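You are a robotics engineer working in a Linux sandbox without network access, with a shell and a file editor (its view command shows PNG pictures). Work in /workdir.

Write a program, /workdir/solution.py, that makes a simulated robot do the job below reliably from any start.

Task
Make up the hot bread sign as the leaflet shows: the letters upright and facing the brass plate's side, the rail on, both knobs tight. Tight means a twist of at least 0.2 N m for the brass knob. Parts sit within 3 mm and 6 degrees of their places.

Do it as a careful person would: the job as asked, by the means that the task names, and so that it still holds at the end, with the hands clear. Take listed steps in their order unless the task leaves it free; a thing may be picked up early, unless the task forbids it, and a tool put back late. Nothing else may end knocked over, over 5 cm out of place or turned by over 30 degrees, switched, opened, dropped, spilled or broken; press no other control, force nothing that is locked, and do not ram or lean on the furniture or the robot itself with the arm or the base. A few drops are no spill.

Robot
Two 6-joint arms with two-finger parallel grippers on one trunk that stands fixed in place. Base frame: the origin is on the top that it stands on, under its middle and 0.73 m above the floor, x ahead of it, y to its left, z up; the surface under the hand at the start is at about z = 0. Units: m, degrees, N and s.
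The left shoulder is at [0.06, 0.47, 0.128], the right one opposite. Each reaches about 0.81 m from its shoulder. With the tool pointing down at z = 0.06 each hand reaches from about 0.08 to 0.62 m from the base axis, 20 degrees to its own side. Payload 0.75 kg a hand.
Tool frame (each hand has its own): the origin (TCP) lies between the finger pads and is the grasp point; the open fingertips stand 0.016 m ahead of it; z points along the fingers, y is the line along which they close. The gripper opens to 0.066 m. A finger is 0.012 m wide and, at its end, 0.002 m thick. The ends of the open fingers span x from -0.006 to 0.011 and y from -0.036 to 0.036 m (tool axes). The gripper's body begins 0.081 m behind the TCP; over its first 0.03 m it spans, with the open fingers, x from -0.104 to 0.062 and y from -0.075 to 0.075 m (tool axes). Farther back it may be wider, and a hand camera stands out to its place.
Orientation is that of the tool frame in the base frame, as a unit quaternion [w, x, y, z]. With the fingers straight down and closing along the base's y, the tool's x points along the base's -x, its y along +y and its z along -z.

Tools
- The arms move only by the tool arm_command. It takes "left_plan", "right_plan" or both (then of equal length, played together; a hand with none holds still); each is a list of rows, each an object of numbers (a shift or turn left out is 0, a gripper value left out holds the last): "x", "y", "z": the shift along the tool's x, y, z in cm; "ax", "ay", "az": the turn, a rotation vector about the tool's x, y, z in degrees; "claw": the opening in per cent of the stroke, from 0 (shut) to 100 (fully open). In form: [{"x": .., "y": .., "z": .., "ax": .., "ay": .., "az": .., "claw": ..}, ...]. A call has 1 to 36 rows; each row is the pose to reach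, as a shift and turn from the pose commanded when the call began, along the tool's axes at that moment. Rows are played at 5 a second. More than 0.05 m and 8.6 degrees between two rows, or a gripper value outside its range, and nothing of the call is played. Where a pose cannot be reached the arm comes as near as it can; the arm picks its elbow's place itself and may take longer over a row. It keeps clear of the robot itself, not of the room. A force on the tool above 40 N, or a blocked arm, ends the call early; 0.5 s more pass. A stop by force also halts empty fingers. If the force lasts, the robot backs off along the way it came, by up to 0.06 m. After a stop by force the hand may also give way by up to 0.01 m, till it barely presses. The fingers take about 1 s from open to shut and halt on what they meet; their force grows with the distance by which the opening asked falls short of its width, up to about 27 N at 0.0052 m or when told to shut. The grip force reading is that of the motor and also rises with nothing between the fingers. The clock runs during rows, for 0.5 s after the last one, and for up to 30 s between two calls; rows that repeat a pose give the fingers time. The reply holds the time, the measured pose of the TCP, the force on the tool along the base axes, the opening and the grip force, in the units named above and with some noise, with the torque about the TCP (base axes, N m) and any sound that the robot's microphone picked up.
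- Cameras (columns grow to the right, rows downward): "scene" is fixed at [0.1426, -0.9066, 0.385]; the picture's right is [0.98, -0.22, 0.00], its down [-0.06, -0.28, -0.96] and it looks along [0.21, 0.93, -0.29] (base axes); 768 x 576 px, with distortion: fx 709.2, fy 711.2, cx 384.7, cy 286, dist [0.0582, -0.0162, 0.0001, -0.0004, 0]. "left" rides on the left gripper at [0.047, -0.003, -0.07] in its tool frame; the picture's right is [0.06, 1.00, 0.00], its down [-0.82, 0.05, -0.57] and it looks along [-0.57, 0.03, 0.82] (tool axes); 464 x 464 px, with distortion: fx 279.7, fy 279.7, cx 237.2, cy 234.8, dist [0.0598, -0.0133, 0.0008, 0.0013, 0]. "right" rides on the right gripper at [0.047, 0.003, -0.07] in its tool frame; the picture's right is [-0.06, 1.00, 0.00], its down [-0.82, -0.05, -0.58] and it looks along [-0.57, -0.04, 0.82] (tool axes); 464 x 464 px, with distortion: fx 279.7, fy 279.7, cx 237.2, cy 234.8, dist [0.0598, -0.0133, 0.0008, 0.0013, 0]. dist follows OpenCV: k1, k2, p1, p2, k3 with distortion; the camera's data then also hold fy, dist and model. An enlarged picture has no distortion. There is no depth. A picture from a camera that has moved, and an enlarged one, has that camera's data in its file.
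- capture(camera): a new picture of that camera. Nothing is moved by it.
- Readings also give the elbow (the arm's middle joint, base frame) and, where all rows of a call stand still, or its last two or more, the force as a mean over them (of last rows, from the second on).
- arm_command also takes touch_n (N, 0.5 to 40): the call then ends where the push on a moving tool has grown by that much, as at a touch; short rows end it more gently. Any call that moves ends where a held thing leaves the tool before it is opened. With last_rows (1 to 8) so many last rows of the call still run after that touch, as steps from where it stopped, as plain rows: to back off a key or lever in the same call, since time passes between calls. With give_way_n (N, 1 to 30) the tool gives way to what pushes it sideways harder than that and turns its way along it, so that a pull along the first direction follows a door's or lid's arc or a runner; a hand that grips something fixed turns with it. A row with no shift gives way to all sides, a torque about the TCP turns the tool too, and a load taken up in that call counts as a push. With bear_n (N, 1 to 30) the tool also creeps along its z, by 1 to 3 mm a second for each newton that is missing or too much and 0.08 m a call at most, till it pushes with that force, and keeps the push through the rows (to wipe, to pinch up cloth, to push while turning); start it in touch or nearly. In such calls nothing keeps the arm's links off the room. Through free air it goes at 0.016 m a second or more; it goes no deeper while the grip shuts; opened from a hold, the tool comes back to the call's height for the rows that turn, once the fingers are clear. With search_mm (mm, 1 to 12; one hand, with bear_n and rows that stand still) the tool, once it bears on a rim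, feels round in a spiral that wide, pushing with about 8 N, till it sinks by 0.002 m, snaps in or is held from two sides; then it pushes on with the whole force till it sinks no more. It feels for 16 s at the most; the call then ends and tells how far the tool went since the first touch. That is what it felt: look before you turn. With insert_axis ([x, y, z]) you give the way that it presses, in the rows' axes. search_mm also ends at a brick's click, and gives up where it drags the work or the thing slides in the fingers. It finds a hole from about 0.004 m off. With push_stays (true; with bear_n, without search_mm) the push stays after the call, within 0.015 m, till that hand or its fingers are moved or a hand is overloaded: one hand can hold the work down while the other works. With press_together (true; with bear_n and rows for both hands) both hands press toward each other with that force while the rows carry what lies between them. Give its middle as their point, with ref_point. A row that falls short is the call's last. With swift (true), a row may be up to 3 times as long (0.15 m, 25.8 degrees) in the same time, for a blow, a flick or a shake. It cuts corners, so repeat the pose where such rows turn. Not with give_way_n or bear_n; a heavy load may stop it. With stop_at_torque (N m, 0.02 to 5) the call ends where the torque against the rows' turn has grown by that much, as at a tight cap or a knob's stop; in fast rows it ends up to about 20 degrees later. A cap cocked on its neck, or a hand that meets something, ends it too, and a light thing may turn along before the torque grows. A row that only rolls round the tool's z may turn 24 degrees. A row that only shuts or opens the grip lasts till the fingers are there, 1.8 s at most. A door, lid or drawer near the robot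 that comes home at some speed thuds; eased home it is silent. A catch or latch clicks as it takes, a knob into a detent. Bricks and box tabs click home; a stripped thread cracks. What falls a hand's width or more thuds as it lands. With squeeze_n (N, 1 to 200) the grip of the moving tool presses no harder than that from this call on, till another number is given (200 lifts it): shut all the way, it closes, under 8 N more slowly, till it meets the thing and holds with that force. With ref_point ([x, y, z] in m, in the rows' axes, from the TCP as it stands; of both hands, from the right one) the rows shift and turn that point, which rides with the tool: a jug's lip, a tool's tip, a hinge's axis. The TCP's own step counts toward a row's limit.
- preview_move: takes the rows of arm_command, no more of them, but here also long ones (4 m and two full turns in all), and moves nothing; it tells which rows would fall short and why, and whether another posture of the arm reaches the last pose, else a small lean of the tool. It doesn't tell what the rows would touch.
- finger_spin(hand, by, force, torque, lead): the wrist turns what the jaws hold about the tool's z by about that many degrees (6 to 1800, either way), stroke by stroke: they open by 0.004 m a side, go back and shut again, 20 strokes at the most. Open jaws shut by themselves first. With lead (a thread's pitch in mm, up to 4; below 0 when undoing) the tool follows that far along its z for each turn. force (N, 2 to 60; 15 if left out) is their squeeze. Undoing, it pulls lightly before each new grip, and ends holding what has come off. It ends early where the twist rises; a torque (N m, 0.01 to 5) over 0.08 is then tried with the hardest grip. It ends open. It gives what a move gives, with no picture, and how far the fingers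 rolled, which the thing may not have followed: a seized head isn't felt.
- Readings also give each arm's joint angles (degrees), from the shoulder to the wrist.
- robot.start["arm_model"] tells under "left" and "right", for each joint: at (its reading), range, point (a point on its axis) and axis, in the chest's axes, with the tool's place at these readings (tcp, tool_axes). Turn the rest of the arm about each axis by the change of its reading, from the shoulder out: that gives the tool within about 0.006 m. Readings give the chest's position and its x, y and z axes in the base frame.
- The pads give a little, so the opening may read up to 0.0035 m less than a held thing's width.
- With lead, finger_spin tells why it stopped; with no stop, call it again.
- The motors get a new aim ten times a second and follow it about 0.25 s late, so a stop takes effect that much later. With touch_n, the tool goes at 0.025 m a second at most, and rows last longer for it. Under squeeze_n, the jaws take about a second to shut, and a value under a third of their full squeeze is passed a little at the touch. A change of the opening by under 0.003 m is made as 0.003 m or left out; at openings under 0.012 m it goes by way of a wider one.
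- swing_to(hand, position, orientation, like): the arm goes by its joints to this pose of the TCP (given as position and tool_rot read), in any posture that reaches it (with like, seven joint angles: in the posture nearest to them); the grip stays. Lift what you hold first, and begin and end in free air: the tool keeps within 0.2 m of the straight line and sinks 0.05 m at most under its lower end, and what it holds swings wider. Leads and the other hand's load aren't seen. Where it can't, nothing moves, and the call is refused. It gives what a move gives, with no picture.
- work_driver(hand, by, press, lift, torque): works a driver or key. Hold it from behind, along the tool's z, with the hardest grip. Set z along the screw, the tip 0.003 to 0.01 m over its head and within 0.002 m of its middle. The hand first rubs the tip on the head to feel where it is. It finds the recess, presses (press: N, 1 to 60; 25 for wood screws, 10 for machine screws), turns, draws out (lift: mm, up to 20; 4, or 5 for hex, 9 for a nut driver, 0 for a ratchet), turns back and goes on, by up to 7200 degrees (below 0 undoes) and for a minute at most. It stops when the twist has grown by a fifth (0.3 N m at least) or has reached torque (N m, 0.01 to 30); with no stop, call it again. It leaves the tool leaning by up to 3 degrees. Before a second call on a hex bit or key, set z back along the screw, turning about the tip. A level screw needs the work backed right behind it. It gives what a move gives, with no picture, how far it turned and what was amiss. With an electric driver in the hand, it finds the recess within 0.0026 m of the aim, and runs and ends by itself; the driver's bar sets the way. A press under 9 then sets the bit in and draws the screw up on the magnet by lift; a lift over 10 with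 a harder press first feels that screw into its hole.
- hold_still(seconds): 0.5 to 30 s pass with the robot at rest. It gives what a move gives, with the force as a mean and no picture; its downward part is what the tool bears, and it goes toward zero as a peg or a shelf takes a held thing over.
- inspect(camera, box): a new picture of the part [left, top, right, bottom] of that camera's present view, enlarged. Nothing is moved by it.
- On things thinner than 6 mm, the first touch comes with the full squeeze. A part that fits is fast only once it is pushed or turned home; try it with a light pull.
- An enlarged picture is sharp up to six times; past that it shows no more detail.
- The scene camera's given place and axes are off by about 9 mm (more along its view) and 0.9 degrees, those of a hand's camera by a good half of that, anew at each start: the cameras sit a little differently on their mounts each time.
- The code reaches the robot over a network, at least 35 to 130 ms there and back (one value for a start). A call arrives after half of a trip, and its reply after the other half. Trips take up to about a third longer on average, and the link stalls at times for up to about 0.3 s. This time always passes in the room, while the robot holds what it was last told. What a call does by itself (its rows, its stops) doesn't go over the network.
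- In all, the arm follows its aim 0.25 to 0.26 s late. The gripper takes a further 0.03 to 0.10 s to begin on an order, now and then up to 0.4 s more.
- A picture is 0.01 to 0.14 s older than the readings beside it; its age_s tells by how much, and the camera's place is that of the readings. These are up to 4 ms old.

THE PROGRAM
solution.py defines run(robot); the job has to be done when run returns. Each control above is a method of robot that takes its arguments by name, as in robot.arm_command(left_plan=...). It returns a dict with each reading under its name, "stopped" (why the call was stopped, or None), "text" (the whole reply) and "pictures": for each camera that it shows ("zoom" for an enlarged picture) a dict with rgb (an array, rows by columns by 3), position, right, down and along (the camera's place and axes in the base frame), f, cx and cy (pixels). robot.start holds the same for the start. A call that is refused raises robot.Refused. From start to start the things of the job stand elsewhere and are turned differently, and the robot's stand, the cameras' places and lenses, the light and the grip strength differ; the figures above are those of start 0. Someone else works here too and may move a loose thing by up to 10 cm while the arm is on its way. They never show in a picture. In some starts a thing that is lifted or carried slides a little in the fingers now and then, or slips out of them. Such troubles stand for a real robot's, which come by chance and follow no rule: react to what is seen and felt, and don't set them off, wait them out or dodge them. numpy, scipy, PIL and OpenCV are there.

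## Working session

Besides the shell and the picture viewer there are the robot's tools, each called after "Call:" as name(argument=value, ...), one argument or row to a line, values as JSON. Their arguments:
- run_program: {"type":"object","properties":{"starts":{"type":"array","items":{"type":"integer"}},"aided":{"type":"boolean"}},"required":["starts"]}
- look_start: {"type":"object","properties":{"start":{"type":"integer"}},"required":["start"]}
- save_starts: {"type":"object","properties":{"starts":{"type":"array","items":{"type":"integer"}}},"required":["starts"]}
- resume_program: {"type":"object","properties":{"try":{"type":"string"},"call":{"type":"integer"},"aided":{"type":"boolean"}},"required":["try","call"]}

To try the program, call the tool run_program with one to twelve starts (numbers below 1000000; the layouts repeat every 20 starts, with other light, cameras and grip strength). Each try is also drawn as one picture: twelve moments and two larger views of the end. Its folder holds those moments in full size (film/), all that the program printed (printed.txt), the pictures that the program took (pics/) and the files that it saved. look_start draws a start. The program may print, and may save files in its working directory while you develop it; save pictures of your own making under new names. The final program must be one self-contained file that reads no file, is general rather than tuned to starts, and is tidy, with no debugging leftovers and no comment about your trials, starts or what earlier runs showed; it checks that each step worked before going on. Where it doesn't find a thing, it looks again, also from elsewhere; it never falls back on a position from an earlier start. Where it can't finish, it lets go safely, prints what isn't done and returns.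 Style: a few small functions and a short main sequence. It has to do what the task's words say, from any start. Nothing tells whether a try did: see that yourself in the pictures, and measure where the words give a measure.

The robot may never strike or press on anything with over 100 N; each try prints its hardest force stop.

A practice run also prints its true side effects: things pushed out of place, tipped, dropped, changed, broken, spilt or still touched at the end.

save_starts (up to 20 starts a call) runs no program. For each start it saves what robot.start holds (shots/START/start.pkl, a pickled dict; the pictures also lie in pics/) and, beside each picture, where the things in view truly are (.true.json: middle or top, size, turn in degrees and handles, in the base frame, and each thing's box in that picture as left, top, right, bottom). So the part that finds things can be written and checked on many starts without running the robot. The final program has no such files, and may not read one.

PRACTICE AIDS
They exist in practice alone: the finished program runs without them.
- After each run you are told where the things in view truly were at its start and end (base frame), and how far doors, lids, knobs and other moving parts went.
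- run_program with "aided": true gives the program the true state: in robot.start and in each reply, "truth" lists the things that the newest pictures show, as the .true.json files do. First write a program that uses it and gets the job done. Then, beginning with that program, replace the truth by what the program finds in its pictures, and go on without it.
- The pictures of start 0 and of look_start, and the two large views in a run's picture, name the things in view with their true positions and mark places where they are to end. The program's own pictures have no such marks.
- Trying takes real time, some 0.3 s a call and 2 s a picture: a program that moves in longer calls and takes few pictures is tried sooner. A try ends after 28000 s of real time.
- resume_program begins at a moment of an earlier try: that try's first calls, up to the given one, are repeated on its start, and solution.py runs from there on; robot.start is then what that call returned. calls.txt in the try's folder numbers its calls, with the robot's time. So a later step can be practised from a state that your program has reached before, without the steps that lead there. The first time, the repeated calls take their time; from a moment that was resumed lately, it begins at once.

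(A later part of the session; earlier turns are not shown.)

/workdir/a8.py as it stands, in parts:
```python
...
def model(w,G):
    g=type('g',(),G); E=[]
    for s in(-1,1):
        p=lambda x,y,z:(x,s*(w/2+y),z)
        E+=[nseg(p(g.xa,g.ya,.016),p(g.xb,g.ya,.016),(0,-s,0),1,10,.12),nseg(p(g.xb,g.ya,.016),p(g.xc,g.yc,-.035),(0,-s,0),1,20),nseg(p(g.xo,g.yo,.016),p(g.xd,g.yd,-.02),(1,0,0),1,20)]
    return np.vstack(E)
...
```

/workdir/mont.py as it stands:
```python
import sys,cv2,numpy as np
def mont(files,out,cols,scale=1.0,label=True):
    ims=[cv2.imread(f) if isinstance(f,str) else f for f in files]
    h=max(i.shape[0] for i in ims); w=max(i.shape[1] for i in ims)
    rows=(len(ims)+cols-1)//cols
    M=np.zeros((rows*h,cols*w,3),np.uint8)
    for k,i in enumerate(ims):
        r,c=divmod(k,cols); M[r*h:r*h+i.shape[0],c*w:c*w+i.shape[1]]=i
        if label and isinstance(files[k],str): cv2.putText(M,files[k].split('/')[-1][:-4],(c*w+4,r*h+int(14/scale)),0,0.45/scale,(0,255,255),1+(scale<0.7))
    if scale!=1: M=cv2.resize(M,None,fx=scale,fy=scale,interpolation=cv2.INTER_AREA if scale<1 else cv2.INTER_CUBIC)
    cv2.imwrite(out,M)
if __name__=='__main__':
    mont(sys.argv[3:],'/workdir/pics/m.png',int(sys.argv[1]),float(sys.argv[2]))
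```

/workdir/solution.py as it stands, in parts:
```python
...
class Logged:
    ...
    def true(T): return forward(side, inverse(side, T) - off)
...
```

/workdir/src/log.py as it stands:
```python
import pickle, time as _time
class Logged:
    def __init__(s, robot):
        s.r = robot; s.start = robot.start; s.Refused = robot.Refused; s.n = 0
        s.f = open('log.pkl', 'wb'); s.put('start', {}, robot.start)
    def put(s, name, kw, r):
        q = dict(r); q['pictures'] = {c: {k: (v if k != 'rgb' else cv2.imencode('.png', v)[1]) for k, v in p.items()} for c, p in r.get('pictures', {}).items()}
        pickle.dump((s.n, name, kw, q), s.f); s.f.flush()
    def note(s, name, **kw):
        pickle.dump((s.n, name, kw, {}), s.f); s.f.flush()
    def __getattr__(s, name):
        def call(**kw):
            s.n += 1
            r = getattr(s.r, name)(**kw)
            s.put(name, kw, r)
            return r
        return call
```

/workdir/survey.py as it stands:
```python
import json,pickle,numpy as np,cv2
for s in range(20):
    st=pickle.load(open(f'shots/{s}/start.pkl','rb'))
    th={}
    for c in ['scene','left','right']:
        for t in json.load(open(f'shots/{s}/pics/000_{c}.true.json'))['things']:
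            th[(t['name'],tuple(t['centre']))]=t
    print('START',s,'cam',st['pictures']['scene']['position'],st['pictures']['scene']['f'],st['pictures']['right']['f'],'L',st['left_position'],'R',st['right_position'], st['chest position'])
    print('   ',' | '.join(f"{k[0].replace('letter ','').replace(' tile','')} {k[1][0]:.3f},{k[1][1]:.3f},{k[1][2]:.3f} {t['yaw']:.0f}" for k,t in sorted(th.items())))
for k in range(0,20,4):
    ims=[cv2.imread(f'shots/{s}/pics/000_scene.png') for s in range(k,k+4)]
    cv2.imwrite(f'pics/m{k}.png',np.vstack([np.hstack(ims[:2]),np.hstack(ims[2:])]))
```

```bash
cd /workdir; mkdir -p old; mv a[0-9].py survey.py old/; cat > src/p1_math.py <<'E'
"""Makes up the hot bread sign: nine letter tiles, the rail, two knobs.

The hand cameras fit the known outlines of the parts. One Kalman filter turns these fits into the
places of the parts and the errors of both arms, and every grip and every seat is steered by it.
"""
from itertools import product

import cv2
import numpy as np
from scipy.linalg import block_diag
from scipy.spatial import ConvexHull
from scipy.spatial.transform import Rotation

rad, deg, norm, inv = np.radians, np.degrees, np.linalg.norm, np.linalg.inv
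MM = 0.001


class Trouble(Exception):
    """A step did not go as planned."""


# ---------------------------------------------------------------- poses

def pose(p=(0, 0, 0), r=(0, 0, 0)):
    T, r = np.eye(4), np.asarray(r, float)
    T[:3, :3] = r if r.ndim == 2 else cv2.Rodrigues(r)[0]
    T[:3, 3] = p
    return T


def shift(x=0.0, y=0.0, z=0.0):
    return pose((x, y, z))


def turn(x=0.0, y=0.0, z=0.0):
    return pose(r=rad([x, y, z]))


def apply(T, points):
    return np.asarray(points) @ T[:3, :3].T + T[:3, 3]


def rotvec(T):
    return Rotation.from_matrix(T[:3, :3]).as_rotvec()


def twist(x):
    """The pose reached by the small screw motion x (shift, then rotation vector)."""
    return pose(pose(r=x[3:] / 2)[:3, :3] @ x[:3], x[3:])


def untwist(T):
    r = rotvec(T)
    return np.r_[pose(r=-r / 2)[:3, :3] @ T[:3, 3], r]


def between(A, B, part):
    D = inv(A) @ B
    return A @ pose(D[:3, 3] * part, rotvec(D) * part)


def heading(T):
    return deg(np.arctan2(T[1, 0], T[0, 0]))


def spread(mm, degrees):
    """Covariance of a pose from its standard deviations."""
    return np.diag(np.r_[np.broadcast_to(mm, 3) * MM, rad(np.broadcast_to(degrees, 3))] ** 2)


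# ---------------------------------------------------------------- kinematics

SIDE = {"left": 1, "right": -1}
ELBOW, FOREARM, HAND = np.array([0.05955, 0, 0.3]), 0.3, 0.1997
UPPER, CRANK = norm(ELBOW), np.arctan2(ELBOW[0], ELBOW[2])


def shoulder(side):
    return np.array([0.06, 0.47 * SIDE[side], 0.128])


def forward(side, q):
    return (pose(shoulder(side), (0, 0, q[0])) @ pose(r=(0, q[1], 0)) @ pose(ELBOW, (0, q[2], 0))
            @ pose((FOREARM, 0, 0), (q[3], 0, 0)) @ pose(r=(0, q[4] + np.pi / 2, 0))
            @ pose((0, 0, HAND), (0, 0, q[5])))


def inverse(side, T):
    """Joint angles for a tool pose; out of reach they are those of the stretched arm."""
    w = T[:3, 3] - HAND * T[:3, 2] - shoulder(side)
    d = np.clip(norm(w), 0.05, UPPER + FOREARM - 1e-6)
    waist = np.arctan2(w[1], w[0])
    lean = np.arctan2(norm(w[:2]), w[2]) - np.arccos((UPPER**2 + d**2 - FOREARM**2) / (2 * UPPER * d)) - CRANK
    bend = np.arccos((d**2 - UPPER**2 - FOREARM**2) / (2 * UPPER * FOREARM)) + CRANK - np.pi / 2
    R = pose(r=(0, -lean - bend, 0)) @ pose(r=(0, 0, -waist)) @ T
    return np.array([waist, lean, bend, np.arctan2(R[1, 2], -R[2, 2]), np.arccos(np.clip(R[0, 2], -1, 1)),
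                     np.arctan2(R[0, 1], -R[0, 0])])


def gravity(q):
    """Rough torque (N m) of the arm's own weight on each joint."""
    hand = 0.5 * (np.cos(q[1] + q[2]) * np.cos(q[4]) - np.sin(q[1] + q[2]) * np.sin(q[4]) * np.cos(q[3]))
    fore = 2.96 * np.cos(q[1] + q[2]) + hand
    return np.array([0, 5.6 * np.sin(q[1] + CRANK) + fore, fore, -0.5 * np.sin(q[3]) * np.sin(q[4]), hand, 0])


# ---------------------------------------------------------------- estimation

class Unknown:
    """Six uncertain numbers: a pose, or one value for each joint."""

    def __init__(self, value):
        self.value = value

    def move(self, x):
        self.value = self.value @ twist(x) if self.value.ndim == 2 else self.value + x


class Belief:
    """Kalman filter over a changing set of unknowns."""

    def __init__(self):
        self.items, self.cov = [], np.zeros((0, 0))

    def rows(self, item):
        k = 6 * self.items.index(item)
        return slice(k, k + 6)

    def loosen(self, item, cov):
        if item not in self.items:
            self.items.append(item)
            self.cov = np.pad(self.cov, (0, 6))
        self.cov[self.rows(item), self.rows(item)] += cov

    def fix(self, item):
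        if item in self.items:
            self.cov = np.delete(np.delete(self.cov, self.rows(item), 0), self.rows(item), 1)
            self.items.remove(item)

    def fade(self, item, keep, cov):
        """Forgets a part of what is known about a small pose error."""
        item.value = twist(keep * untwist(item.value))
        self.cov[self.rows(item)] *= keep
        self.cov[:, self.rows(item)] *= keep
        self.loosen(item, (1 - keep**2) * cov)

    def slope(self, model):
        back, columns = inv(model()), []
        for item, x in product(self.items, np.eye(6) * 1e-5):
            kept = item.value
            item.move(x)
            D = model() @ back
            columns.append(np.r_[D[:3, 3], D[2, 1], D[0, 2], D[1, 0]] / 1e-5)
            item.value = kept
        return np.array(columns).T

    def correct(self, model, J, fitted, information):
        """Takes over a pose that was fitted with this belief as its prior."""
        S = J @ self.cov @ J.T + 1e-12 * np.eye(6)
        gain = self.cov @ J.T @ inv(S)
        for _ in range(3):
            x = gain @ untwist(fitted @ inv(model()))
            for item in self.items:
                item.move(x[self.rows(item)])
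        self.cov -= gain @ (S - inv(inv(S) + information)) @ gain.T
        self.cov = (self.cov + self.cov.T) / 2
E
cat > src/p2_shapes.py <<'E'


# ---------------------------------------------------------------- shapes (sizes in mm)

# How colour changes outward across an edge: weights of red, green and blue, and whether the sign is known.
WOOD, HOLLOW = (-0.3, 0.3, 1.0, 1), (0.5, 0.3, 0.2, 1)
IVORY, BRASS = (-0.3, 0.5, 0.8, 0), (-0.2, -0.9, 1.1, 1)
POINT, TANGENT, OUTWARD, FACE_A, FACE_B = (slice(k, k + 3) for k in range(0, 15, 3))
TONE = slice(15, 19)


def edge(a, b, outward, faces, tone, step):
    """Samples along an edge. It shows where just one of its two faces looks toward the camera."""
    a, b = np.array(a, float), np.array(b, float)
    count = max(1, round(norm(b - a) / step))
    points = a + np.outer((np.arange(count) + 0.7) / (count + 0.4), b - a)
    return np.c_[points * MM, np.tile([*(b - a) / norm(b - a), *outward, *faces[0], *faces[1], *tone], (count, 1))]


def mark(corners, normal, tone, step=3):
    """A closed outline on a face."""
    corners, out = np.array(corners, float), []
    for a, b in zip(corners, np.roll(corners, 1, 0)):
        outward = np.cross(b - a, normal) / norm(b - a)
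        outward *= np.sign(outward @ (a - corners.mean(0)))
        out.append(edge(a, b, outward, (normal, (0, 0, 0)), tone, step))
    return np.vstack(out)


def box(x, y, z):
    return list(product(x, y, z))


def oblong(x, y, z, half_x, half_y):
    return [(x + i * half_x, y + j * half_y, z) for i, j in ((-1, -1), (1, -1), (1, 1), (-1, 1))]


def rings(x, *profile, count=24):
    return [(x + r * np.cos(a), r * np.sin(a), z) for r, z in profile for a in np.arange(count) * 2 * np.pi / count]


class Shape:
    """Convex solids, each given as (corners, tone), and marks on them."""

    def __init__(self, solids, marks=(), step=5):
        self.boxes, edges = [], list(marks)
        for corners, tone in solids:
            hull = ConvexHull(corners)
            normals = hull.equations[:, :3]
            self.boxes.append((hull.min_bound * MM, hull.max_bound * MM))
            for i, k in product(range(len(normals)), range(3)):
                j = hull.neighbors[i, k]
                if i < j and normals[i] @ normals[j] < 0.999:
                    ends = hull.points[np.delete(hull.simplices[i], k)]
                    edges.append(edge(*ends, normals[i] + normals[j], normals[[i, j]], tone, step))
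        self.edges = np.vstack(edges)


# Each part has x along its length, its front toward -y and its underside at z = 0.
WORD = "PÃOQUENTE"
SLOT_X = [36 * (k - 4) + (11 if k > 2 else -11) for k in range(9)]
RACK_SEATS = [(x, y, z) for y, z in ((-30, 6), (30, 26)) for x in (-46, 0, 46)]
POST_X, BASE_TOP, SLOT_FLOOR, POST_SHOULDER, POST_TIP = 192, 28, 16, 69.5, 96.5

BASE = Shape([(box((-212, 212), (-38, 38), (1.4, BASE_TOP)), WOOD)]
             + [(rings(s * POST_X, (7, BASE_TOP), (7, POST_SHOULDER)), BRASS) for s in (-1, 1)]
             + [(rings(s * POST_X, (2.95, POST_SHOULDER), (2.95, 95.3), (1.9, POST_TIP), count=12), BRASS)
                for s in (-1, 1)],
             [mark(oblong(x, 0, BASE_TOP, 16.3, 4.3), (0, 0, 1), HOLLOW) for x in SLOT_X])
RACK = Shape([(box((-74, 74), (-60, 0), (0, 16)), WOOD), (box((-74, 74), (0, 60), (0, 36)), WOOD)])
TILE = Shape([(box((-16, 16), (-2.8, 2.8), (1.2, 56.8)) + box((-14.8, 14.8), (-4, 4), (1.2, 56.8))
               + box((-14.8, 14.8), (-2.8, 2.8), (0, 58)), IVORY)], step=2.2)
RAIL = Shape([(box((-208, 208), (-13, 13), (0, 16)), WOOD)],
             [mark(rings(s * POST_X, (3.6, 16), count=16), (0, 0, 1), HOLLOW) for s in (-1, 1)], step=4)
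KNOB = Shape([(rings(0, (8, 0), (8, 7)), BRASS),
              (rings(0, (13, 7), (13, 21), (9, 24.3), (5, 25.6), (1, 26)), BRASS)], step=3)


def finger_edges(width):
    out = []
    for s in (-1, 1):
        near, far, root, tip, back = ((x, s * (width / MM / 2 + y), z) for x, y, z in (
            (8.68, -0.16, 16), (-1.24, -0.16, 16), (-20.08, 5.11, -35), (8.9, 1.21, 16), (15.91, 17.34, -20)))
        for a, b, outward, step in ((near, far, (0, -s, 0), 1.2), (far, root, (0, -s, 0), 2.5), (tip, back, (1, 0, 0), 2)):
            out.append(edge(a, b, outward, np.zeros((2, 3)), HOLLOW, step))
    return np.vstack(out)


def finger_corners(width, s):
    corners = np.array([(9, 0, 16), (-1.5, 0, 16), (9, 1.5, 16), (16.5, 18, -21), (16, 3.5, -21), (21, 22, -30),
                        (21, 4.5, -30), (-22, 5.5, -40), (-22, 25, -40), (21, 25, -50), (21, 6, -50)]) * MM
    return (corners + (0, width / 2, 0)) * (1, s, 1)


# ---------------------------------------------------------------- pictures

class View:
    """One picture of a hand camera."""

    def __init__(self, picture):
        self.rgb = picture["rgb"].astype(np.float32)
        self.focal = np.array([picture["f"], picture.get("fy", picture["f"])])
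        self.centre = np.array([picture["cx"], picture["cy"]])
        self.dist = picture.get("dist", np.zeros(5))
        axes = np.array([picture["right"], picture["down"], picture["along"]]).T
        self.reading = pose(picture["position"], Rotation.from_matrix(axes).as_matrix())
        self.clear = np.ones(self.rgb.shape[:2], np.uint8)

    def project(self, T, points):
        P = apply(T, points)
        x, y = (P[:, :2] / np.maximum(P[:, 2:], 1e-4)).T
        r = np.minimum(x * x + y * y, 2.0)
        k1, k2, p1, p2, k3 = self.dist
        g = 1 + r * (k1 + r * (k2 + r * k3)) + 2 * (p1 * y.clip(-2, 2) + p2 * x.clip(-2, 2))
        return (np.c_[x * g + p2 * r, y * g + p1 * r] * self.focal + self.centre).clip(-9000, 9000)

    def cover(self, T, corners, margin):
        outline = cv2.convexHull(self.project(T, corners).astype(np.int32))
        cv2.fillConvexPoly(self.clear, outline, 0)
        cv2.polylines(self.clear, [outline], True, 0, 2 * margin)

    def shows(self, pixels):
        last = np.array(self.clear.shape[::-1]) - 1
        u, v = pixels.clip(0, last).round().astype(int).T
        return (pixels > 3).all(1) & (pixels < last - 3).all(1) & (self.clear[v, u] > 0)

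    def colours(self, pixels):
        return cv2.remap(self.rgb, pixels.astype(np.float32), None, cv2.INTER_LINEAR, borderMode=cv2.BORDER_REPLICATE)

    def match(self, T, edges, reach):
        """For each edge sample: the best edge pixel across it, the direction across, and how clear it is."""
        pixels = self.project(T, edges[:, POINT])
        along, out = (self.project(T, edges[:, POINT] + 1e-4 * edges[:, k]) - pixels for k in (TANGENT, OUTWARD))
        along /= norm(along, axis=1, keepdims=True) + 1e-12
        across = along[:, ::-1] * (-1, 1)
        across[(across * out).sum(1) < 0] *= -1
        steps = np.arange(-reach - 2, reach + 2.1, 0.5)
        line = pixels[:, None] + steps[:, None] * across[:, None]
        rgb = sum(self.colours(line + k * along[:, None]) for k in (-1, 0, 1)) / 3
        v = np.einsum("nsc,nc->ns", rgb, edges[:, TONE][:, :3])
        rise = (v[:, 3:-1] + v[:, 4:] - v[:, 1:-3] - v[:, :-4]) / 3
        rise = np.where(edges[:, TONE][:, 3:] > 0, rise, np.abs(rise))
        before, at, after = rise[:, :-2], rise[:, 1:-1], rise[:, 2:]
        strength = np.minimum(at / (rgb[:, 3:-3].mean(2) + 12), 0.25) * ((at >= before) & (at > after))
        best = np.arange(len(edges)), (strength * np.exp(-0.5 * (steps[3:-3] / reach) ** 2)).argmax(1)
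        fine = 0.25 * (after - before)[best] / np.maximum((2 * at - before - after)[best], 1e-6)
        offset = steps[3:-3][best[1]] + fine.clip(-0.5, 0.5)
        return pixels + offset[:, None] * across, across, ((strength[best] - 0.02) / 0.06).clip(0, 1)

    def fit(self, edges, prior, cov, x, reaches):
        """Pulls the pose twist(x) @ prior onto the picture; gives x, the share of edges met and the information."""
        stiffness, share, information = inv(cov), 0.0, np.zeros((6, 6))
        for reach in reaches:
            seen = edges[self.shows(self.project(twist(x) @ prior, edges[:, POINT]))]
            if len(seen) < 10:
                return x, 0.0, information
            hits, across, clarity = self.match(twist(x) @ prior, seen, reach)

            def gaps(y):
                return ((self.project(twist(y) @ prior, seen[:, POINT]) - hits) * across).sum(1)

            r, step = gaps(x), np.zeros(6)
            J = np.array([(gaps(x + d) - r) / 1e-5 for d in np.eye(6) * 1e-5]).T
            for softness in (1, 0.5, 0.3, 0.25):
                weight = 0.5 * clarity / (1 + ((r + J @ step) / max(softness * reach, 1.0)) ** 2) ** 2
                information = (J.T * weight) @ J
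                step = -np.linalg.solve(information + stiffness, J.T @ (weight * r) + stiffness @ x)
            x = x + step
            share = float((clarity * (np.abs(r + J @ step) < 1.2)).mean())
        return x, share, information

    def search(self, outline, prior, cov):
        """Fits an outline, a function of the pose, from as many guesses as its uncertainty calls for."""
        edges = outline(prior)
        pixels = self.project(prior, edges[:, POINT])
        seen = self.shows(pixels)
        if seen.sum() < 10:
            return prior, 0.0, np.zeros((6, 6))
        guesses = np.random.default_rng(0).normal(size=(40, 6)) @ np.linalg.cholesky(cov).T
        guesses[0] = 0
        blur = np.mean([norm(self.project(twist(x) @ prior, edges[seen, POINT]) - pixels[seen], axis=1) for x in guesses[1:9]])
        thinned = edges[::1 + seen.sum() // 300]
        fits = [self.fit(thinned, prior, cov, x, (10, 6, 3) if blur > 3 else (5, 3))
                for x in guesses[:1 + int(blur**2 / 6)]]
        x = max(fits, key=lambda f: f[1] - 0.003 * f[0] @ inv(cov) @ f[0])[0]
        x, share, information = self.fit(outline(twist(x) @ prior), prior, cov, x, (4, 3, 2))
        return twist(x) @ prior, share, information
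E
cat > src/p3_arm.py <<'E'


# ---------------------------------------------------------------- arms

STROKE = 0.066
PLAY = spread(0.5, 0.15)


class Arm:
    """One arm: where its tool truly is, and which aims take it to a wanted pose."""

    def __init__(self, side, belief):
        self.side, self.belief = side, belief
        self.offset, self.flex = Unknown(np.zeros(6)), Unknown(np.zeros(6))
        self.play, self.mount = Unknown(np.eye(4)), Unknown(np.eye(4))
        belief.loosen(self.offset, np.diag(rad([1.3, 1.0, 1.3, 2.5, 2.5, 3.5]) ** 2))
        belief.loosen(self.flex, np.diag(rad([0.01, 0.08, 0.2, 0.5, 0.5, 0.01]) ** 2))
        belief.loosen(self.play, PLAY)
        belief.loosen(self.mount, spread((3.5, 3.5, 7), 0.4))
        self.q = self.width = self.aim = self.goal = self.lens = None
        self.drive, self.trim = np.zeros(6), np.zeros((2, 6))

    def pose(self):
        return forward(self.side, self.q + self.offset.value + self.flex.value * gravity(self.q)) @ self.play.value

    def camera(self):
        return self.pose() @ self.lens @ self.mount.value

    def joints(self, T):
        """The readings at which the tool truly has this pose."""
        q = inverse(self.side, T @ inv(self.play.value)) - self.offset.value
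        return q - self.flex.value * gravity(q)

    def read(self, reply):
        w, x, y, z = reply[self.side + "_tool_rot"]
        q = inverse(self.side, pose(reply[self.side + "_position"], Rotation.from_quat([x, y, z, w]).as_matrix()))
        if self.q is not None:
            self.belief.fade(self.play, np.exp(-norm(q - self.q) / 0.5), PLAY)
        self.q, self.width = q, reply[self.side + "_width"]

    def lead(self, q):
        """How far the aim has to lie beyond q to make up for sag and for friction."""
        load = gravity(q)
        sag = rad([0, 0.17, 0.45, 0, 0, 0]) + rad([0, 0.195, 0, 0.5, 0.8, 0]) * load
        friction = rad([0.13, 0.58, 0.4, 0.14, 0.18, 0.22]) + rad([0, 0.1, 0, 0, 0, 0]) * np.abs(load)
        return friction * self.drive - sag + self.trim[0] * self.drive.clip(0, 1) + self.trim[1] * (-self.drive).clip(0, 1)

    def aims(self, path):
        """Poses to command so that the joints follow this path."""
        self.drive, self.goal, out = np.zeros(6), self.q, []
        for q in path:
            self.drive, self.goal = (self.drive + (q - self.goal) / rad(0.08)).clip(-1, 1), q
            out.append(forward(self.side, q + self.lead(q)))
        return out

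    def learn(self):
        """Corrects the lead by what the last move through free air fell short."""
        short = (self.goal - self.q).clip(-0.01, 0.01)
        self.trim += 0.5 * short * np.array([self.drive > 0.9, self.drive < -0.9])

    def line(self, T, step):
        """Joint path along a straight line."""
        here = self.pose()
        count = int(max(norm(T[:3, 3] - here[:3, 3]), 0.2 * norm(rotvec(inv(here) @ T))) / step) + 1
        return [self.joints(between(here, T, (k + 1) / count)) for k in range(count)]

    def sweep(self, T):
        """Joint path that turns every joint evenly."""
        end = self.joints(T)
        count = int(norm((end - self.q) * (1.5, 1.3, 1, 1, 1, 1)) / rad(7)) + 1
        return list(np.linspace(self.q, end, count + 1)[1:])


def as_row(D):
    return dict(zip(("x", "y", "z", "ax", "ay", "az"), map(float, [*D[:3, 3] * 100, *deg(rotvec(D))])))


def subdivided(steps):
    """Puts rows in between so that no hand's row is too long; each step holds one pose for each hand."""
    out = []
    for before, after in zip(steps, steps[1:]):
        moves = [inv(A) @ B for A, B in zip(before, after)]
        count = int(max(max(norm(D[:3, 3]) / 0.049, norm(rotvec(D)) / rad(8.4)) for D in moves)) + 1
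        out += [[between(A, B, (k + 1) / count) for A, B in zip(before, after)] for k in range(count)]
    return out


class Rig:
    """Both arms and the calls that move them."""

    def __init__(self, robot, belief):
        self.robot = robot
        self.arms = [Arm(side, belief) for side in SIDE]
        self.call(lambda: robot.start)

    def call(self, control, **arguments):
        self.reply = control(**arguments)
        for arm in self.arms:
            arm.read(self.reply)
        return self.reply

    def swing(self, arm, q):
        """Goes to a pose given outright, after which the commanded pose is known."""
        arm.aim = arm.aims([q])[0]
        x, y, z, w = Rotation.from_matrix(arm.aim[:3, :3]).as_quat().tolist()
        a, s = deg(q).tolist(), -SIDE[arm.side]
        self.call(self.robot.swing_to, hand=arm.side, position=arm.aim[:3, 3].tolist(), orientation=[w, x, y, z],
                  like=[s * a[0], a[1], 0, a[2] + 90, s * a[3], a[4], s * a[5]])

    def follow(self, paths, opening=None, free=True, **options):
        """Plays one joint path for each arm given; opening is that of their fingers."""
        arms = list(paths)
        count = max(map(len, paths.values()))
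        aims = [[arm.aim] + arm.aims(path + path[-1:] * (count - len(path))) for arm, path in paths.items()]
        rows = subdivided(list(zip(*aims)))
        claw = {} if opening is None else {"claw": float(100 * opening / STROKE)}
        for k in range(0, len(rows), 36):
            for i, arm in enumerate(arms):
                options[arm.side + "_plan"] = [as_row(inv(arm.aim) @ row[i]) | claw for row in rows[k:k + 36]]
                arm.aim = rows[k:k + 36][-1][i]
            stopped = self.call(self.robot.arm_command, **options)["stopped"]
            if stopped:
                for arm in arms:
                    self.swing(arm, arm.q)
                raise Trouble(f"the arm was stopped: {stopped}")
        if free:
            for arm in arms:
                arm.learn()

    def move(self, goals, step=0.02, **options):
        self.follow({arm: arm.line(T, step) for arm, T in goals.items()}, **options)

    def settle(self, goals, point=(0, 0, 0), within=(0.5, 0.5, 1.5), tries=5):
        """Moves until a point of each tool is within so many mm of its goal along the table's axes."""
        for _ in range(tries):
            off = {arm: T for arm, T in goals.items()
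                   if norm((apply(arm.pose(), point) - apply(T, point)) / MM / within) > 1}
            if not off:
                return
            self.move(off, step=0.008)

    def grip(self, arms, opening, **options):
        self.follow({arm: [arm.q] * 4 for arm in arms}, opening, free=False, **options)
E
cat > src/p4_world.py <<'E'


# ---------------------------------------------------------------- the things on the table

class Thing:
    """A part, placed on the table (no holder), in another part or in a hand."""

    def __init__(self, name, shape):
        self.name, self.shape, self.holder, self.place = name, shape, None, Unknown(None)

    def pose(self):
        return self.holder.pose() @ self.place.value if self.holder else self.place.value

    def rides_on(self, other):
        return self is other or isinstance(self.holder, Thing) and self.holder.rides_on(other)


def hidden(points, eye, low, high):
    """Whether a box stands between each point and the eye."""
    rays = eye - points + 1e-12
    a, b = (low - points) / rays, (high - points) / rays
    enter, leave = np.minimum(a, b).max(1), np.maximum(a, b).min(1)
    return (enter < leave) & (leave > 0) & (enter < 1)


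class World:
    """What is known about the things, and the looking that keeps it true."""

    def __init__(self, robot):
        self.belief = Belief()
        self.rig = Rig(robot, self.belief)
        self.things = []

    def put(self, thing, holder, place, cov=None):
        """Notes a thing's place; cov is in its holder's axes, and without it the place counts as exact."""
        self.belief.fix(thing.place)
        thing.holder, thing.place.value = holder, place
        if thing not in self.things:
            self.things.append(thing)
        if cov is not None:
            self.doubt(thing, cov)

    def doubt(self, thing, cov):
        R = block_diag(*[thing.place.value[:3, :3]] * 2)
        self.belief.loosen(thing.place, R.T @ cov @ R)

    def look(self, arm):
        view = View(self.rig.robot.capture(camera=arm.side)["pictures"][arm.side])
        view.arm = arm
        if arm.lens is None:
            arm.lens = inv(forward(arm.side, arm.q)) @ view.reading
            self.observe(view, lambda: inv(arm.lens @ arm.mount.value), lambda T: finger_edges(arm.width), 0.5)
        arm.q = inverse(arm.side, view.reading @ inv(arm.lens))
        for s in (-1, 1):
            view.cover(inv(arm.lens @ arm.mount.value), finger_corners(arm.width, s), 3)
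        return view

    def outline(self, thing, T):
        """The edge samples of a thing and of what sits in it that a camera sees, in the thing's frame."""
        eye, out = inv(T)[:3, 3], []
        frames = {other: inv(thing.pose()) @ other.pose() for other in self.things}
        for part in (other for other in self.things if other.rides_on(thing)):
            E = part.shape.edges.copy()
            E[:, :15] = (E[:, :15].reshape(-1, 3) @ frames[part][:3, :3].T).reshape(-1, 15)
            E[:, POINT] += frames[part][:3, 3]
            a, b = (((eye - E[:, POINT]) * E[:, face]).sum(1) > 0 for face in (FACE_A, FACE_B))
            out.append(E[a != b])
        E = np.vstack(out)
        for other, frame in frames.items():
            for low, high in other.shape.boxes:
                points = apply(inv(frame), E[:, POINT])
                on_it = ((points > low - 0.6 * MM) & (points < high + 0.6 * MM)).all(1)
                E = E[on_it | ~hidden(points, apply(inv(frame), eye), low - 0.5 * MM, high + 0.5 * MM)]
        return E

    def observe(self, view, model, outline, least):
        J = self.belief.slope(model)
        fitted, share, information = view.search(outline, model(), J @ self.belief.cov @ J.T + 1e-12 * np.eye(6))
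        if share >= least:
            self.belief.correct(model, J, fitted, information)
        return share

    def sees(self, view, thing, least=0.4):
        """Fits a thing in a fresh picture, and takes the fit over if enough of its outline is there."""
        return self.observe(view, lambda: inv(view.arm.camera()) @ thing.pose(),
                            lambda T: self.outline(thing, T), least) >= least


def downward(x, y, z, yaw, tilt=0):
    """Tool pose with the fingers down and the camera looking toward yaw; tilt swings the fingers that way."""
    return shift(x, y, z) @ turn(z=yaw) @ turn(y=180 - tilt)
E
cat > src/dev.py <<'E'


# DEV ----------------------------------------------------------------
import os, sys
np.set_printoptions(precision=2, suppress=True, linewidth=200)
DEV = dict(robot=None, k=0, name='fingers', out='.', f=None)
def say(*a):
    if DEV['f'] is None: DEV['f'] = open(DEV['out'] + '/dev.txt', 'w')
    print(DEV['robot'].n, *a, file=DEV['f'], flush=True)
def fmt(T): return f"{(T[:3, 3] * 1000).round(1)} {Rotation.from_matrix(T[:3, :3]).as_euler('xyz', True).round(1)}"
def overlay(view, T, E, T0=None, k=2):
    img = cv2.resize((255 * (view.rgb[:, :, ::-1] / 255).clip(0, 1) ** 0.7).astype(np.uint8), None, fx=k, fy=k, interpolation=cv2.INTER_CUBIC)
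    cs = cv2.findContours(cv2.resize(view.clear, None, fx=k, fy=k), cv2.RETR_LIST, cv2.CHAIN_APPROX_SIMPLE)[0]
    cv2.drawContours(img, cs, -1, (255, 128, 0), 1)
    px = view.project(T, E[:, :3]); ok = view.shows(px)
    if ok.sum() > 1:
        h, n, w = view.match(T, E[ok], 2); good = (w > .3) & (norm(h - px[ok], axis=1) < 1.2)
        for (u, v), g in zip((px[ok] + 0.5) * k - 0.5, good): cv2.circle(img, (int(round(u)), int(round(v))), 1, (0, 255, 0) if g else (0, 0, 255), -1)
    return img
_search = View.search
def search(self, outline, prior, cov):
    t = _time.time(); T, share, H = _search(self, outline, prior, cov)
    x = untwist(T @ inv(prior)); DEV['k'] += 1
    DEV['last'] = f"#{DEV['k']} share {share:.2f} chi {np.sqrt(x @ inv(cov) @ x):.1f} d {fmt(inv(prior) @ T)} {_time.time() - t:.1f}s"
    cv2.imwrite(f"{DEV['out']}/f{DEV['k']:03d}.jpg", overlay(self, T, outline(T)), [1, 80])
    if DEV['name'] == 'fingers': say('fit', DEV['last'])
    return T, share, H
View.search = search
_sees = World.sees
def sees(self, view, thing, *a, **k):
    DEV['name'] = thing.name; DEV['last'] = ''; r = _sees(self, view, thing, *a, **k); DEV['name'] = 'fingers'
    say(view.arm.side[0], 'sees' if r else 'MISSES', thing.name, DEV['last'], '->', fmt(thing.place.value))
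    return r
World.sees = sees
_call = Rig.call
def call(self, control, **k):
    r = _call(self, control, **k)
    extra = {a: b for a, b in r.items() if not a.startswith(('left_', 'right_', 'chest', 'left joints', 'right joints')) and a not in ('t', 'text', 'pictures', 'truth', 'arm_model') and b is not None}
    if extra: say('REPLY', extra)
    return r
Rig.call = call
def calib(arm): say('calib', arm.side, deg(arm.offset.value), deg(arm.flex.value), fmt(arm.mount.value), 'play', fmt(arm.play.value), 'trim', deg(arm.trim).ravel())
_run = run
def run(robot):
    DEV['robot'] = robot if hasattr(type(robot), 'replay') else Logged(robot)
    _run(DEV['robot'])
E
cat > src/e3.py <<'E'
TRUTH = {0: ((.291, 0, -84), (.261, -.345, -85), (.277, .342, -67)), 14: ((.293, -.025, -90), (.26, -.412, -86), (.307, .32, -55))}
def run(robot):
    w = World(robot); rig = w.rig
    t = TRUTH[0 if abs(robot.start['right_position'][0] - .3308) < .002 else 14]
    base, racks = Thing('base', BASE), [Thing('rackL', RACK), Thing('rackR', RACK)]
    flat = spread((10, 10, 0.1), (0.03, 0.03, 2))
    for th, p in zip((base, racks[1], racks[0]), t): w.put(th, None, shift(*p[:2]) @ turn(z=p[2]), flat)
    tiles = {}
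    for r in racks:
        for k, s in enumerate(RACK_SEATS):
            tiles[r, k] = Thing(f'tile{k}', TILE); w.put(tiles[r, k], r, pose(np.array(s) * MM))
    for arm in rig.arms: rig.swing(arm, arm.joints(downward(0.3, 0.45 * SIDE[arm.side], 0.28, 0)))
    for arm, rack in zip(rig.arms, racks):
        s = SIDE[arm.side]
        for T in (downward(0.18, 0.12 * s, 0.27, 0), downward(0.28, 0.24 * s, 0.2, -90 * s), downward(0.29, 0.08 * s, 0.15, -100 * s)):
            rig.follow({arm: arm.sweep(T)}); v = w.look(arm); w.sees(v, base); w.sees(v, rack); calib(arm)
        for k, slot in ((4, 4 - s), (1, 4 - 2 * s), (3, 4 - 3 * s)):
            tile = tiles[rack, k]
            G = downward(0, 0, 0.050, 90 - 90 * s) @ shift(x=-0.003)
            rig.follow({arm: arm.sweep(shift(z=0.09) @ tile.pose() @ G)}, opening=0.03); w.sees(w.look(arm), rack)
            rig.move({arm: shift(z=0.03) @ tile.pose() @ G}); w.sees(w.look(arm), rack)
            rig.settle({arm: tile.pose() @ G}); w.sees(w.look(arm), rack)
            rig.settle({arm: tile.pose() @ G}); say('grasp err', fmt(inv(tile.pose() @ G) @ arm.pose()))
            rig.grip([arm], 0); say('width', arm.width)
            w.put(tile, arm, inv(arm.pose()) @ tile.pose(), spread((1, 1, 1), (2, 2, 1)))
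            w.doubt(rack, spread((1, 1, 0), (0, 0, .5)))
            v = w.look(arm); w.sees(v, tile); w.sees(v, rack)
            rig.move({arm: shift(z=0.025) @ arm.pose()}, step=0.005, free=False)
            w.doubt(tile, spread((1, 1, 1), (2, 2, 1))); w.doubt(rack, spread((1, 1, 0), (0, 0, .5)))
            v = w.look(arm); w.sees(v, tile); w.sees(v, rack)
            rig.move({arm: shift(z=0.08) @ arm.pose()})
            goal = lambda h: base.pose() @ shift(SLOT_X[slot] * MM, 0, (BASE_TOP + h) * MM) @ inv(tile.place.value)
            err = lambda: fmt(inv(base.pose() @ shift(SLOT_X[slot] * MM, 0, BASE_TOP * MM)) @ tile.pose())
            rig.follow({arm: arm.sweep(goal(90))})
            w.doubt(tile, spread((1, 1, 1), (2, 2, 1)))
            for h in (20, 4, 3):
                rig.settle({arm: goal(h)}, tile.place.value[:3, 3], tries=1 if h > 10 else 5)
                v = w.look(arm); w.sees(v, base); w.sees(v, tile); say('hover', err())
            for h in (-3, -8, -13, -16, -19):
                rig.move({arm: goal(h)}, step=0.003, free=False); say('down', h, err(), rig.reply[arm.side + '_force'])
            w.doubt(tile, spread((1, 1, 1), (2, 2, 1))); w.doubt(base, spread((1, 1, 0), (0, 0, .3)))
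            v = w.look(arm); w.sees(v, base); w.sees(v, tile); say('in', err())
            rig.grip([arm], 0.03)
            rig.move({arm: shift(z=0.04) @ arm.pose()})
            w.put(tile, base, shift(SLOT_X[slot] * MM, 0, SLOT_FLOOR * MM), spread((.3, .3, 4), (1, 1, 1)))
            v = w.look(arm); w.sees(v, tile); w.sees(v, base); w.belief.fix(tile.place); calib(arm)
            rig.move({arm: shift(z=0.06) @ arm.pose()})
        rig.follow({arm: arm.sweep(downward(0.3, 0.45 * s, 0.28, 0))})
E
cat > build.sh <<'E'
#!/bin/bash
# build.sh [experiment]  -> dev solution.py ; build.sh final -> clean
cd /workdir
if [ "$1" = final ]; then cat src/p[0-9]_*.py > solution.py
else cat src/p[0-9]_*.py src/log.py ${1:+src/$1.py} src/dev.py > solution.py; fi
python3 -c "import solution"
E
chmod +x build.sh; ./build.sh e3
```

```text
(no output)
```

Call:
run_program(
  starts=[0],
)

```text
start 0: the program crashed; ended at 224 s after 197 calls; force stops 1, the hardest at 40 N; side effects: hs p is still touched; picture: runs/006_start0/film.png
truly, at the start (base frame, m): sign base middle [0.291, 0.0, 0.048], turned -84.0 degrees; letter e tile middle [0.231, 0.373, 0.035], turned -67.0 degrees; letter q tile middle [0.249, 0.33, 0.035], turned -67.0 degrees; letter t tile middle [0.286, 0.396, 0.055], turned -67.0 degrees; letter n tile middle [0.304, 0.354, 0.055], turned -67.0 degrees; letter u tile middle [0.227, -0.301, 0.035], turned -85.0 degrees; letter p tile middle [0.231, -0.347, 0.035], turned -85.0 degrees; letter o tile middle [0.287, -0.296, 0.055], turned -85.0 degrees; letter e tile middle [0.29, -0.342, 0.055], turned -85.0 degrees; accented letter a tile middle [0.294, -0.388, 0.055], turned -85.0 degrees; sign rail middle [0.438, -0.003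, 0.026], turned -89.0 degrees; brass knob middle [0.512, 0.215, 0.013], turned -165.0 degrees; brass knob middle [0.52, -0.387, 0.013], turned -123.0 degrees; letter r tile middle [0.234, -0.393, 0.035], turned -85.0 degrees; letter block middle [0.261, -0.345, 0.018], turned -85.0 degrees; letter f tile middle [0.322, 0.312, 0.055], turned -67.0 degrees
truly, at the end (base frame, m): sign base middle [0.291, 0.0, 0.048], turned -84.0 degrees; letter e tile middle [0.237, 0.374, 0.035], turned -67.0 degrees; letter q tile middle [0.254, 0.07, 0.033], turned -76.0 degrees; letter t tile middle [0.279, 0.119, 0.045], turned -84.0 degrees; letter n tile middle [0.348, 0.13, 0.005], turned -74.0 degrees; letter u tile middle [0.227, -0.301, 0.035], turned -85.0 degrees; letter p tile middle [0.302, -0.08, 0.057], turned -85.0 degrees; letter o tile middle [0.287, -0.296, 0.055], turned -85.0 degrees; letter e tile middle [0.295, -0.047, 0.045], turned -84.0 degrees; accented letter a tile middle [0.295, -0.388, 0.055], turned -85.0 degrees; sign rail middle [0.438, -0.003, 0.026], turned -89.0 degrees; brass knob middle [0.512, 0.215, 0.013], turned -165.0 degrees; brass knob middle [0.52, -0.387, 0.013], turned -123.0 degrees; rail rest middle [0.438, -0.003, 0.009], turned -89.0 degrees; letter block middle [0.262, -0.344, 0.018], turned -85.0 degrees; letter block middle [0.283, 0.343, 0.018], turned -68.0 degrees
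Traceback (most recent call last):
  File "solution.py", line 698, in run
    _run(DEV['robot'])
    ~~~~^^^^^^^^^^^^^^
  File "solution.py", line 644, in run
    rig.move({arm: goal(h)}, step=0.003, free=False); say('down', h, err(), rig.reply[arm.side + '_force'])
    ~~~~~~~~^^^^^^^^^^^^^^^^^^^^^^^^^^^^^^^^^^^^^^^^
  File "solution.py", line 484, in move
    self.follow({arm: arm.line(T, step) for arm, T in goals.items()}, **options)
    ~~~~~~~~~~~^^^^^^^^^^^^^^^^^^^^^^^^^^^^^^^^^^^^^^^^^^^^^^^^^^^^^^^^^^^^^^^^^
  File "solution.py", line 478, in follow
    raise Trouble(f"the arm was stopped: {stopped}")
<run_path>.Trouble: the arm was stopped: stopped in row 4 (right hand): the force on the tool passed its limit at 40 N (the readings are from after the stop); the commanded pose is now the measured one
```

```bash
cd /workdir; d=$(ls -d runs/* | tail -1); cut -c1-230 $d/dev.txt | head -48
```

```text
4 fit #1 share 0.94 chi 2.1 d [ 8.1 -0.1 -9.5] [-0.2 -0.2  0.3] 0.1s
4 l sees base #2 share 0.91 chi 1.7 d [-4.9 28.2  0.8] [ 2.6 -0.2  5.1] 0.1s -> [287.7  -0.3  -0. ] [  0.   -0.  -82.6]
4 l sees rackL #3 share 0.69 chi 1.2 d [ -6.2 -12.6   0.8] [0.1 0.1 2.1] 0.1s -> [270.5 340.9   0. ] [  0.   -0.  -66.1]
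4 calib left [ 0.42 -0.3  -0.34 -2.6   1.39  4.97] [ 0.   -0.01 -0.02  0.    0.    0.  ] [-0.3  1.5 12.4] [ 0.2 -0.  -0.3] play [-0.  0. -0.] [0. 0. 0.] trim [ 0.    0.02  0.    0.    0.    0.   -0.09  0.   -0.03  0.    0.01  0.03
6 l sees base #4 share 0.83 chi 2.3 d [ 3.8  3.9 -0.3] [0.7 0.1 0.3] 0.0s -> [287.8  -3.6  -0. ] [  0.    0.  -84.4]
6 l sees rackL #5 share 0.76 chi 2.0 d [-0.8  1.   1.2] [ 0.2  0.1 -0.1] 0.0s -> [272.6 339.3  -0. ] [  0.    0.  -66.9]
6 calib left [ 1.03 -0.35  0.05 -3.08  1.31  6.14] [-0.   -0.07  0.01  0.    0.01 -0.  ] [ 0.2  1.5 12.4] [ 0.2 -0.3 -0.3] play [0.3 0.  0.4] [0.1 0.  0.1] trim [-0.02  0.02  0.16 -0.01  0.    0.09 -0.09 -0.01 -0.03  0.   -0.1   0
8 l sees base #6 share 0.88 chi 1.3 d [0.5 1.5 1.5] [ 0.1 -0.1  0. ] 0.0s -> [287.6  -4.1   0. ] [  0.    0.  -84.2]
8 l MISSES rackL #7 share 0.00 chi 0.0 d [-0. -0. -0.] [0. 0. 0.] 0.0s -> [272.8 338.1  -0. ] [  0.    0.  -66.8]
8 calib left [ 0.88 -0.25 -0.15 -2.99  1.34  5.83] [-0.   -0.04  0.    0.02  0.02 -0.  ] [ 0.3  1.4 12.4] [ 0.1 -0.4 -0.3] play [ 0.2 -0.2  0.1] [0.1 0.  0. ] trim [-0.02  0.01  0.16 -0.01  0.    0.09 -0.06 -0.01  0.07  0.   -0.15
10 l sees rackL #8 share 0.64 chi 1.7 d [0.4 1.3 1.2] [ 0.  -0.1 -0. ] 0.0s -> [272.2 339.3   0. ] [  0.   -0.  -66.8]
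12 l sees rackL #9 share 0.70 chi 1.5 d [0.2 0.5 0.5] [ 0.  -0.1  0.1] 0.0s -> [272.1 339.7   0. ] [  0.   -0.  -66.7]
14 l sees rackL #10 share 0.66 chi 1.3 d [-0.1  0.4  0.1] [ 0.1 -0.1  0. ] 0.0s -> [272.  339.9   0. ] [  0.   -0.  -66.7]
17 grasp err [0.3 0.2 0.5] [-0.   0.2  0.2]
18 width 0.0078
19 l sees tile4 #11 share 0.86 chi 1.8 d [-0.8  0.6  0.9] [ 0.  -0.8 -1.2] 0.0s -> [ 3.4  0.3 48.8] [-180.    1. -179.]
19 l sees rackL #12 share 0.59 chi 1.0 d [-0.   0.8 -0. ] [ 0.   0.  -0.2] 0.0s -> [272.7 340.2   0. ] [  0.   -0.  -66.9]
21 l sees tile4 #13 share 0.92 chi 0.8 d [-0.3  0.1 -0.2] [-0.2  0.5  0.8] 0.1s -> [ 3.8  0.4 49.1] [ 179.8    0.5 -179.7]
21 l sees rackL #14 share 0.60 chi 0.5 d [ 0.   0.3 -0. ] [ 0.  -0.   0.1] 0.0s -> [272.9 340.4   0. ] [  0.   -0.  -66.8]
25 l sees base #15 share 0.82 chi 1.7 d [-0.   1.1  1.1] [ 0.  -0.1  0. ] 0.0s -> [287.6  -2.4  -0. ] [  0.    0.  -84.1]
25 l sees tile4 #16 share 0.92 chi 0.5 d [-0.   0.3  0.3] [ 0.3  0.2 -0.1] 0.0s -> [ 3.8  0.6 48.7] [-179.9    0.3 -179.7]
25 hover [ 0.6  0.2 18.7] [0.2 0.4 0.2]
29 l sees base #17 share 0.93 chi 1.2 d [0.2 0.2 0.2] [-0. -0.  0.] 0.0s -> [287.6  -2.5  -0. ] [  0.    0.  -84.1]
29 l sees tile4 #18 share 0.92 chi 0.3 d [-0.  -0.   0.1] [-0.   0.   0.1] 0.0s -> [ 3.8  0.6 48.6] [-179.9    0.3 -179.7]
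29 hover [0.5 1.  4.1] [ 0.1 -0.  -0.1]
31 l sees base #19 share 0.93 chi 1.9 d [-0.1 -0.2 -0. ] [-0.  0. -0.] 0.0s -> [287.8  -2.5  -0. ] [  0.    0.  -84.1]
31 l sees tile4 #20 share 0.91 chi 0.1 d [ 0. -0.  0.] [-0. -0. -0.] 0.0s -> [ 3.8  0.6 48.6] [-180.     0.4 -179.7]
31 hover [0.7 0.9 4. ] [ 0.2 -0.1  0.2]
32 down -3 [0.7 0.5 0.3] [ 0.  -0.3  0. ] [2.9, -7.3, 13.4]
33 down -8 [0.9 0.4 0.2] [ 0.  -0.5  0.1] [4.6, -8.2, 19.3]
34 down -13 [0.9 0.5 0.1] [ 0.2 -0.8  0.1] [1.9, -5.8, 23.2]
35 down -16 [ 1.   0.6 -0. ] [ 0.5 -0.9  0.2] [-2.0, 4.9, 22.5]
36 down -19 [ 1.   0.6 -0.1] [ 0.5 -1.1  0.3] [-7.0, 15.2, 20.7]
37 l sees base #21 share 0.91 chi 0.5 d [-0.2  0.3  0.1] [-0. -0.  0.] 0.0s -> [288.1  -2.3  -0. ] [  0.    0.  -84.1]
37 l sees tile4 #22 share 0.95 chi 0.6 d [-0.5 -0.1  0.1] [-0.   0.6  0.1] 0.1s -> [ 4.3  0.6 48.5] [-180.    -0.2 -179.8]
37 in [1.  1.2 0. ] [ 0.6 -0.6  0.3]
40 l sees tile4 #23 share 0.48 chi 2.6 d [ 0.6 -0.7  0.9] [1.8 0.5 0.1] 0.0s -> [-24.8  -0.3  17. ] [1.8 0.5 0.1]
40 l sees base #24 share 0.75 chi 1.1 d [-0.1 -0.2 -0.1] [-0.   0.1 -0.1] 0.0s -> [288.2  -2.5  -0. ] [  0.    0.  -84.1]
40 calib left [ 0.88 -0.43  0.72 -2.85  1.26  5.75] [-0.   -0.04 -0.18 -0.02  0.02 -0.  ] [ 0.3  1.3 12.4] [ 0.1 -0.4 -0.4] play [0.2 0.1 0.2] [-0.1 -0.  -0. ] trim [-0.03 -0.15  0.15 -0.05  0.05 -0.06 -0.1   0.06  0.04  0.09 -0.1
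43 l sees rackL #25 share 0.58 chi 0.8 d [-0.1  0.5 -0.1] [0.1 0.  0. ] 0.0s -> [273.7 340.    0. ] [  0.   -0.  -66.8]
45 l MISSES rackL #26 share 0.39 chi 1.3 d [-0.5  0.2 -0.3] [ 0.  0. -0.] 0.0s -> [273.7 340.    0. ] [  0.   -0.  -66.8]
51 l MISSES rackL #27 share 0.28 chi 1.9 d [-0.7  0.7 -0.2] [ 0. -0.  0.] 0.0s -> [273.7 340.    0. ] [  0.   -0.  -66.8]
55 grasp err [-0.4 -0.3 -0.3] [ 0.2 -0.1 -0. ]
56 width 0.0139
57 l sees tile1 #28 share 0.72 chi 2.7 d [-1.   0.6  0.3] [-4.  -2.6 -0.2] 0.0s -> [ 7.7 -5.7 57.2] [ 174.8    1.4 -179.9]
57 l sees rackL #29 share 0.52 chi 1.0 d [-0.8 -0.3 -0.2] [ 0.1 -0.  -0.1] 0.0s -> [273.3 340.4   0. ] [  0.   -0.  -66.9]
59 l MISSES tile1 #30 share 0.27 chi 2.3 d [-0.4 -1.5 -0.1] [ 3.5 -0.4 -0.4] 0.0s -> [ 7.7 -5.7 57.2] [ 174.8    1.4 -179.9]
59 l sees rackL #31 share 0.58 chi 4.6 d [1.8 4.5 0.2] [ 0.1 -0.  -0.1] 0.0s -> [277.8 340.6   0. ] [  0.  -0. -67.]
```

```bash
cd /workdir; d=runs/006_start0; tail -n +49 $d/dev.txt | grep -E "hover|down|grasp|width| in " | cut -c1-200 | tail -32; python3 mont.py 3 0.6 $d/f010.jpg $d/f019.jpg $d/f022.jpg $d/f025.jpg $d/f027.jpg $d/f028.jpg
```

```text
78 down -13 [1.1 2.7 2.1] [ 0.9 -1.1 -0.1] [2.6, -4.0, 27.1]
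79 down -16 [3.  2.9 1.8] [ 1.  -1.8  0. ] [-1.1, 1.9, 23.5]
80 down -19 [4.1 3.  1.8] [ 1.1 -2.2  0. ] [-5.2, 12.3, 20.3]
81 in [4.3 3.6 1.8] [ 1.1 -2.5  0.5]
97 grasp err [ 0.1 -0.3  0.7] [ 0.2 -0.1  0.1]
98 width 0.0081
105 hover [ 0.8 -0.2 19.4] [ 0.2 -0.   0.1]
108 hover [0.6 0.9 4.2] [ 0.  -0.   0.3]
110 hover [0.8 0.4 2.9] [ 0.  -0.2 -0.1]
111 down -3 [ 0.4  0.2 -0.5] [ 0.1 -0.4 -0.2] [-1.9, 4.2, 8.2]
112 down -8 [ 0.4  0.5 -0.6] [ 0.2 -0.5  0.1] [2.2, -2.3, 22.1]
113 down -13 [ 0.7  1.1 -0.6] [ 0.5 -0.7 -0. ] [0.0, -0.6, 28.2]
114 down -16 [ 1.5  1.2 -1.3] [ 0.6 -1.2  0.2] [-0.3, 1.0, 28.8]
115 down -19 [ 1.9  1.7 -2.9] [ 0.8 -1.5  0.2] [-1.3, 1.5, 31.0]
116 in [ 1.   1.5 -2.8] [ 0.1 -2.9  1.8]
140 grasp err [ 0.3 -0.1 -0.3] [-0.1 -0.  -0.1]
141 width 0.0078
148 hover [ 0.7  0.6 17.9] [ 1.8 -1.2 -0.1]
153 hover [-0.6  1.   3.3] [ 0.4  0.1 -0.1]
158 hover [-0.7  0.3  3.8] [ 0.2 -0.2 -0.1]
159 down -3 [-0.1  0.8  0.5] [0.1 0.1 0.2] [5.0, 7.8, 16.2]
160 down -8 [-0.1  1.1  0.3] [0.2 0.2 0. ] [6.3, 6.7, 21.8]
161 down -13 [-0.7  1.6 -0.6] [0.5 0.6 0. ] [3.6, 4.0, 25.5]
162 down -16 [-1.1  2.3 -1. ] [ 0.8  0.9 -0.1] [-1.6, -5.6, 19.3]
163 down -19 [-1.8  2.3 -2.2] [ 0.9  1.2 -0.1] [-4.6, -8.3, 20.7]
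164 in [-0.8  0.7 -1.2] [-1.7  0.5  0. ]
175 grasp err [-0.3 -0.2  0.9] [-0.2  0.   0.2]
176 width 0.0084
183 hover [ 0.1  0.3 18.6] [ 0.5 -0.9  1.2]
189 hover [-1.   1.8  9.3] [ 0.9  0.3 -0.2]
195 hover [-1.5  2.   8.7] [ 0.9  0.2 -0.1]
196 REPLY {'stopped': 'stopped in row 4 (right hand): the force on the tool passed its limit at 40 N (the readings are from after the stop); the commanded pose is now the measured one', 'stops so far'
```

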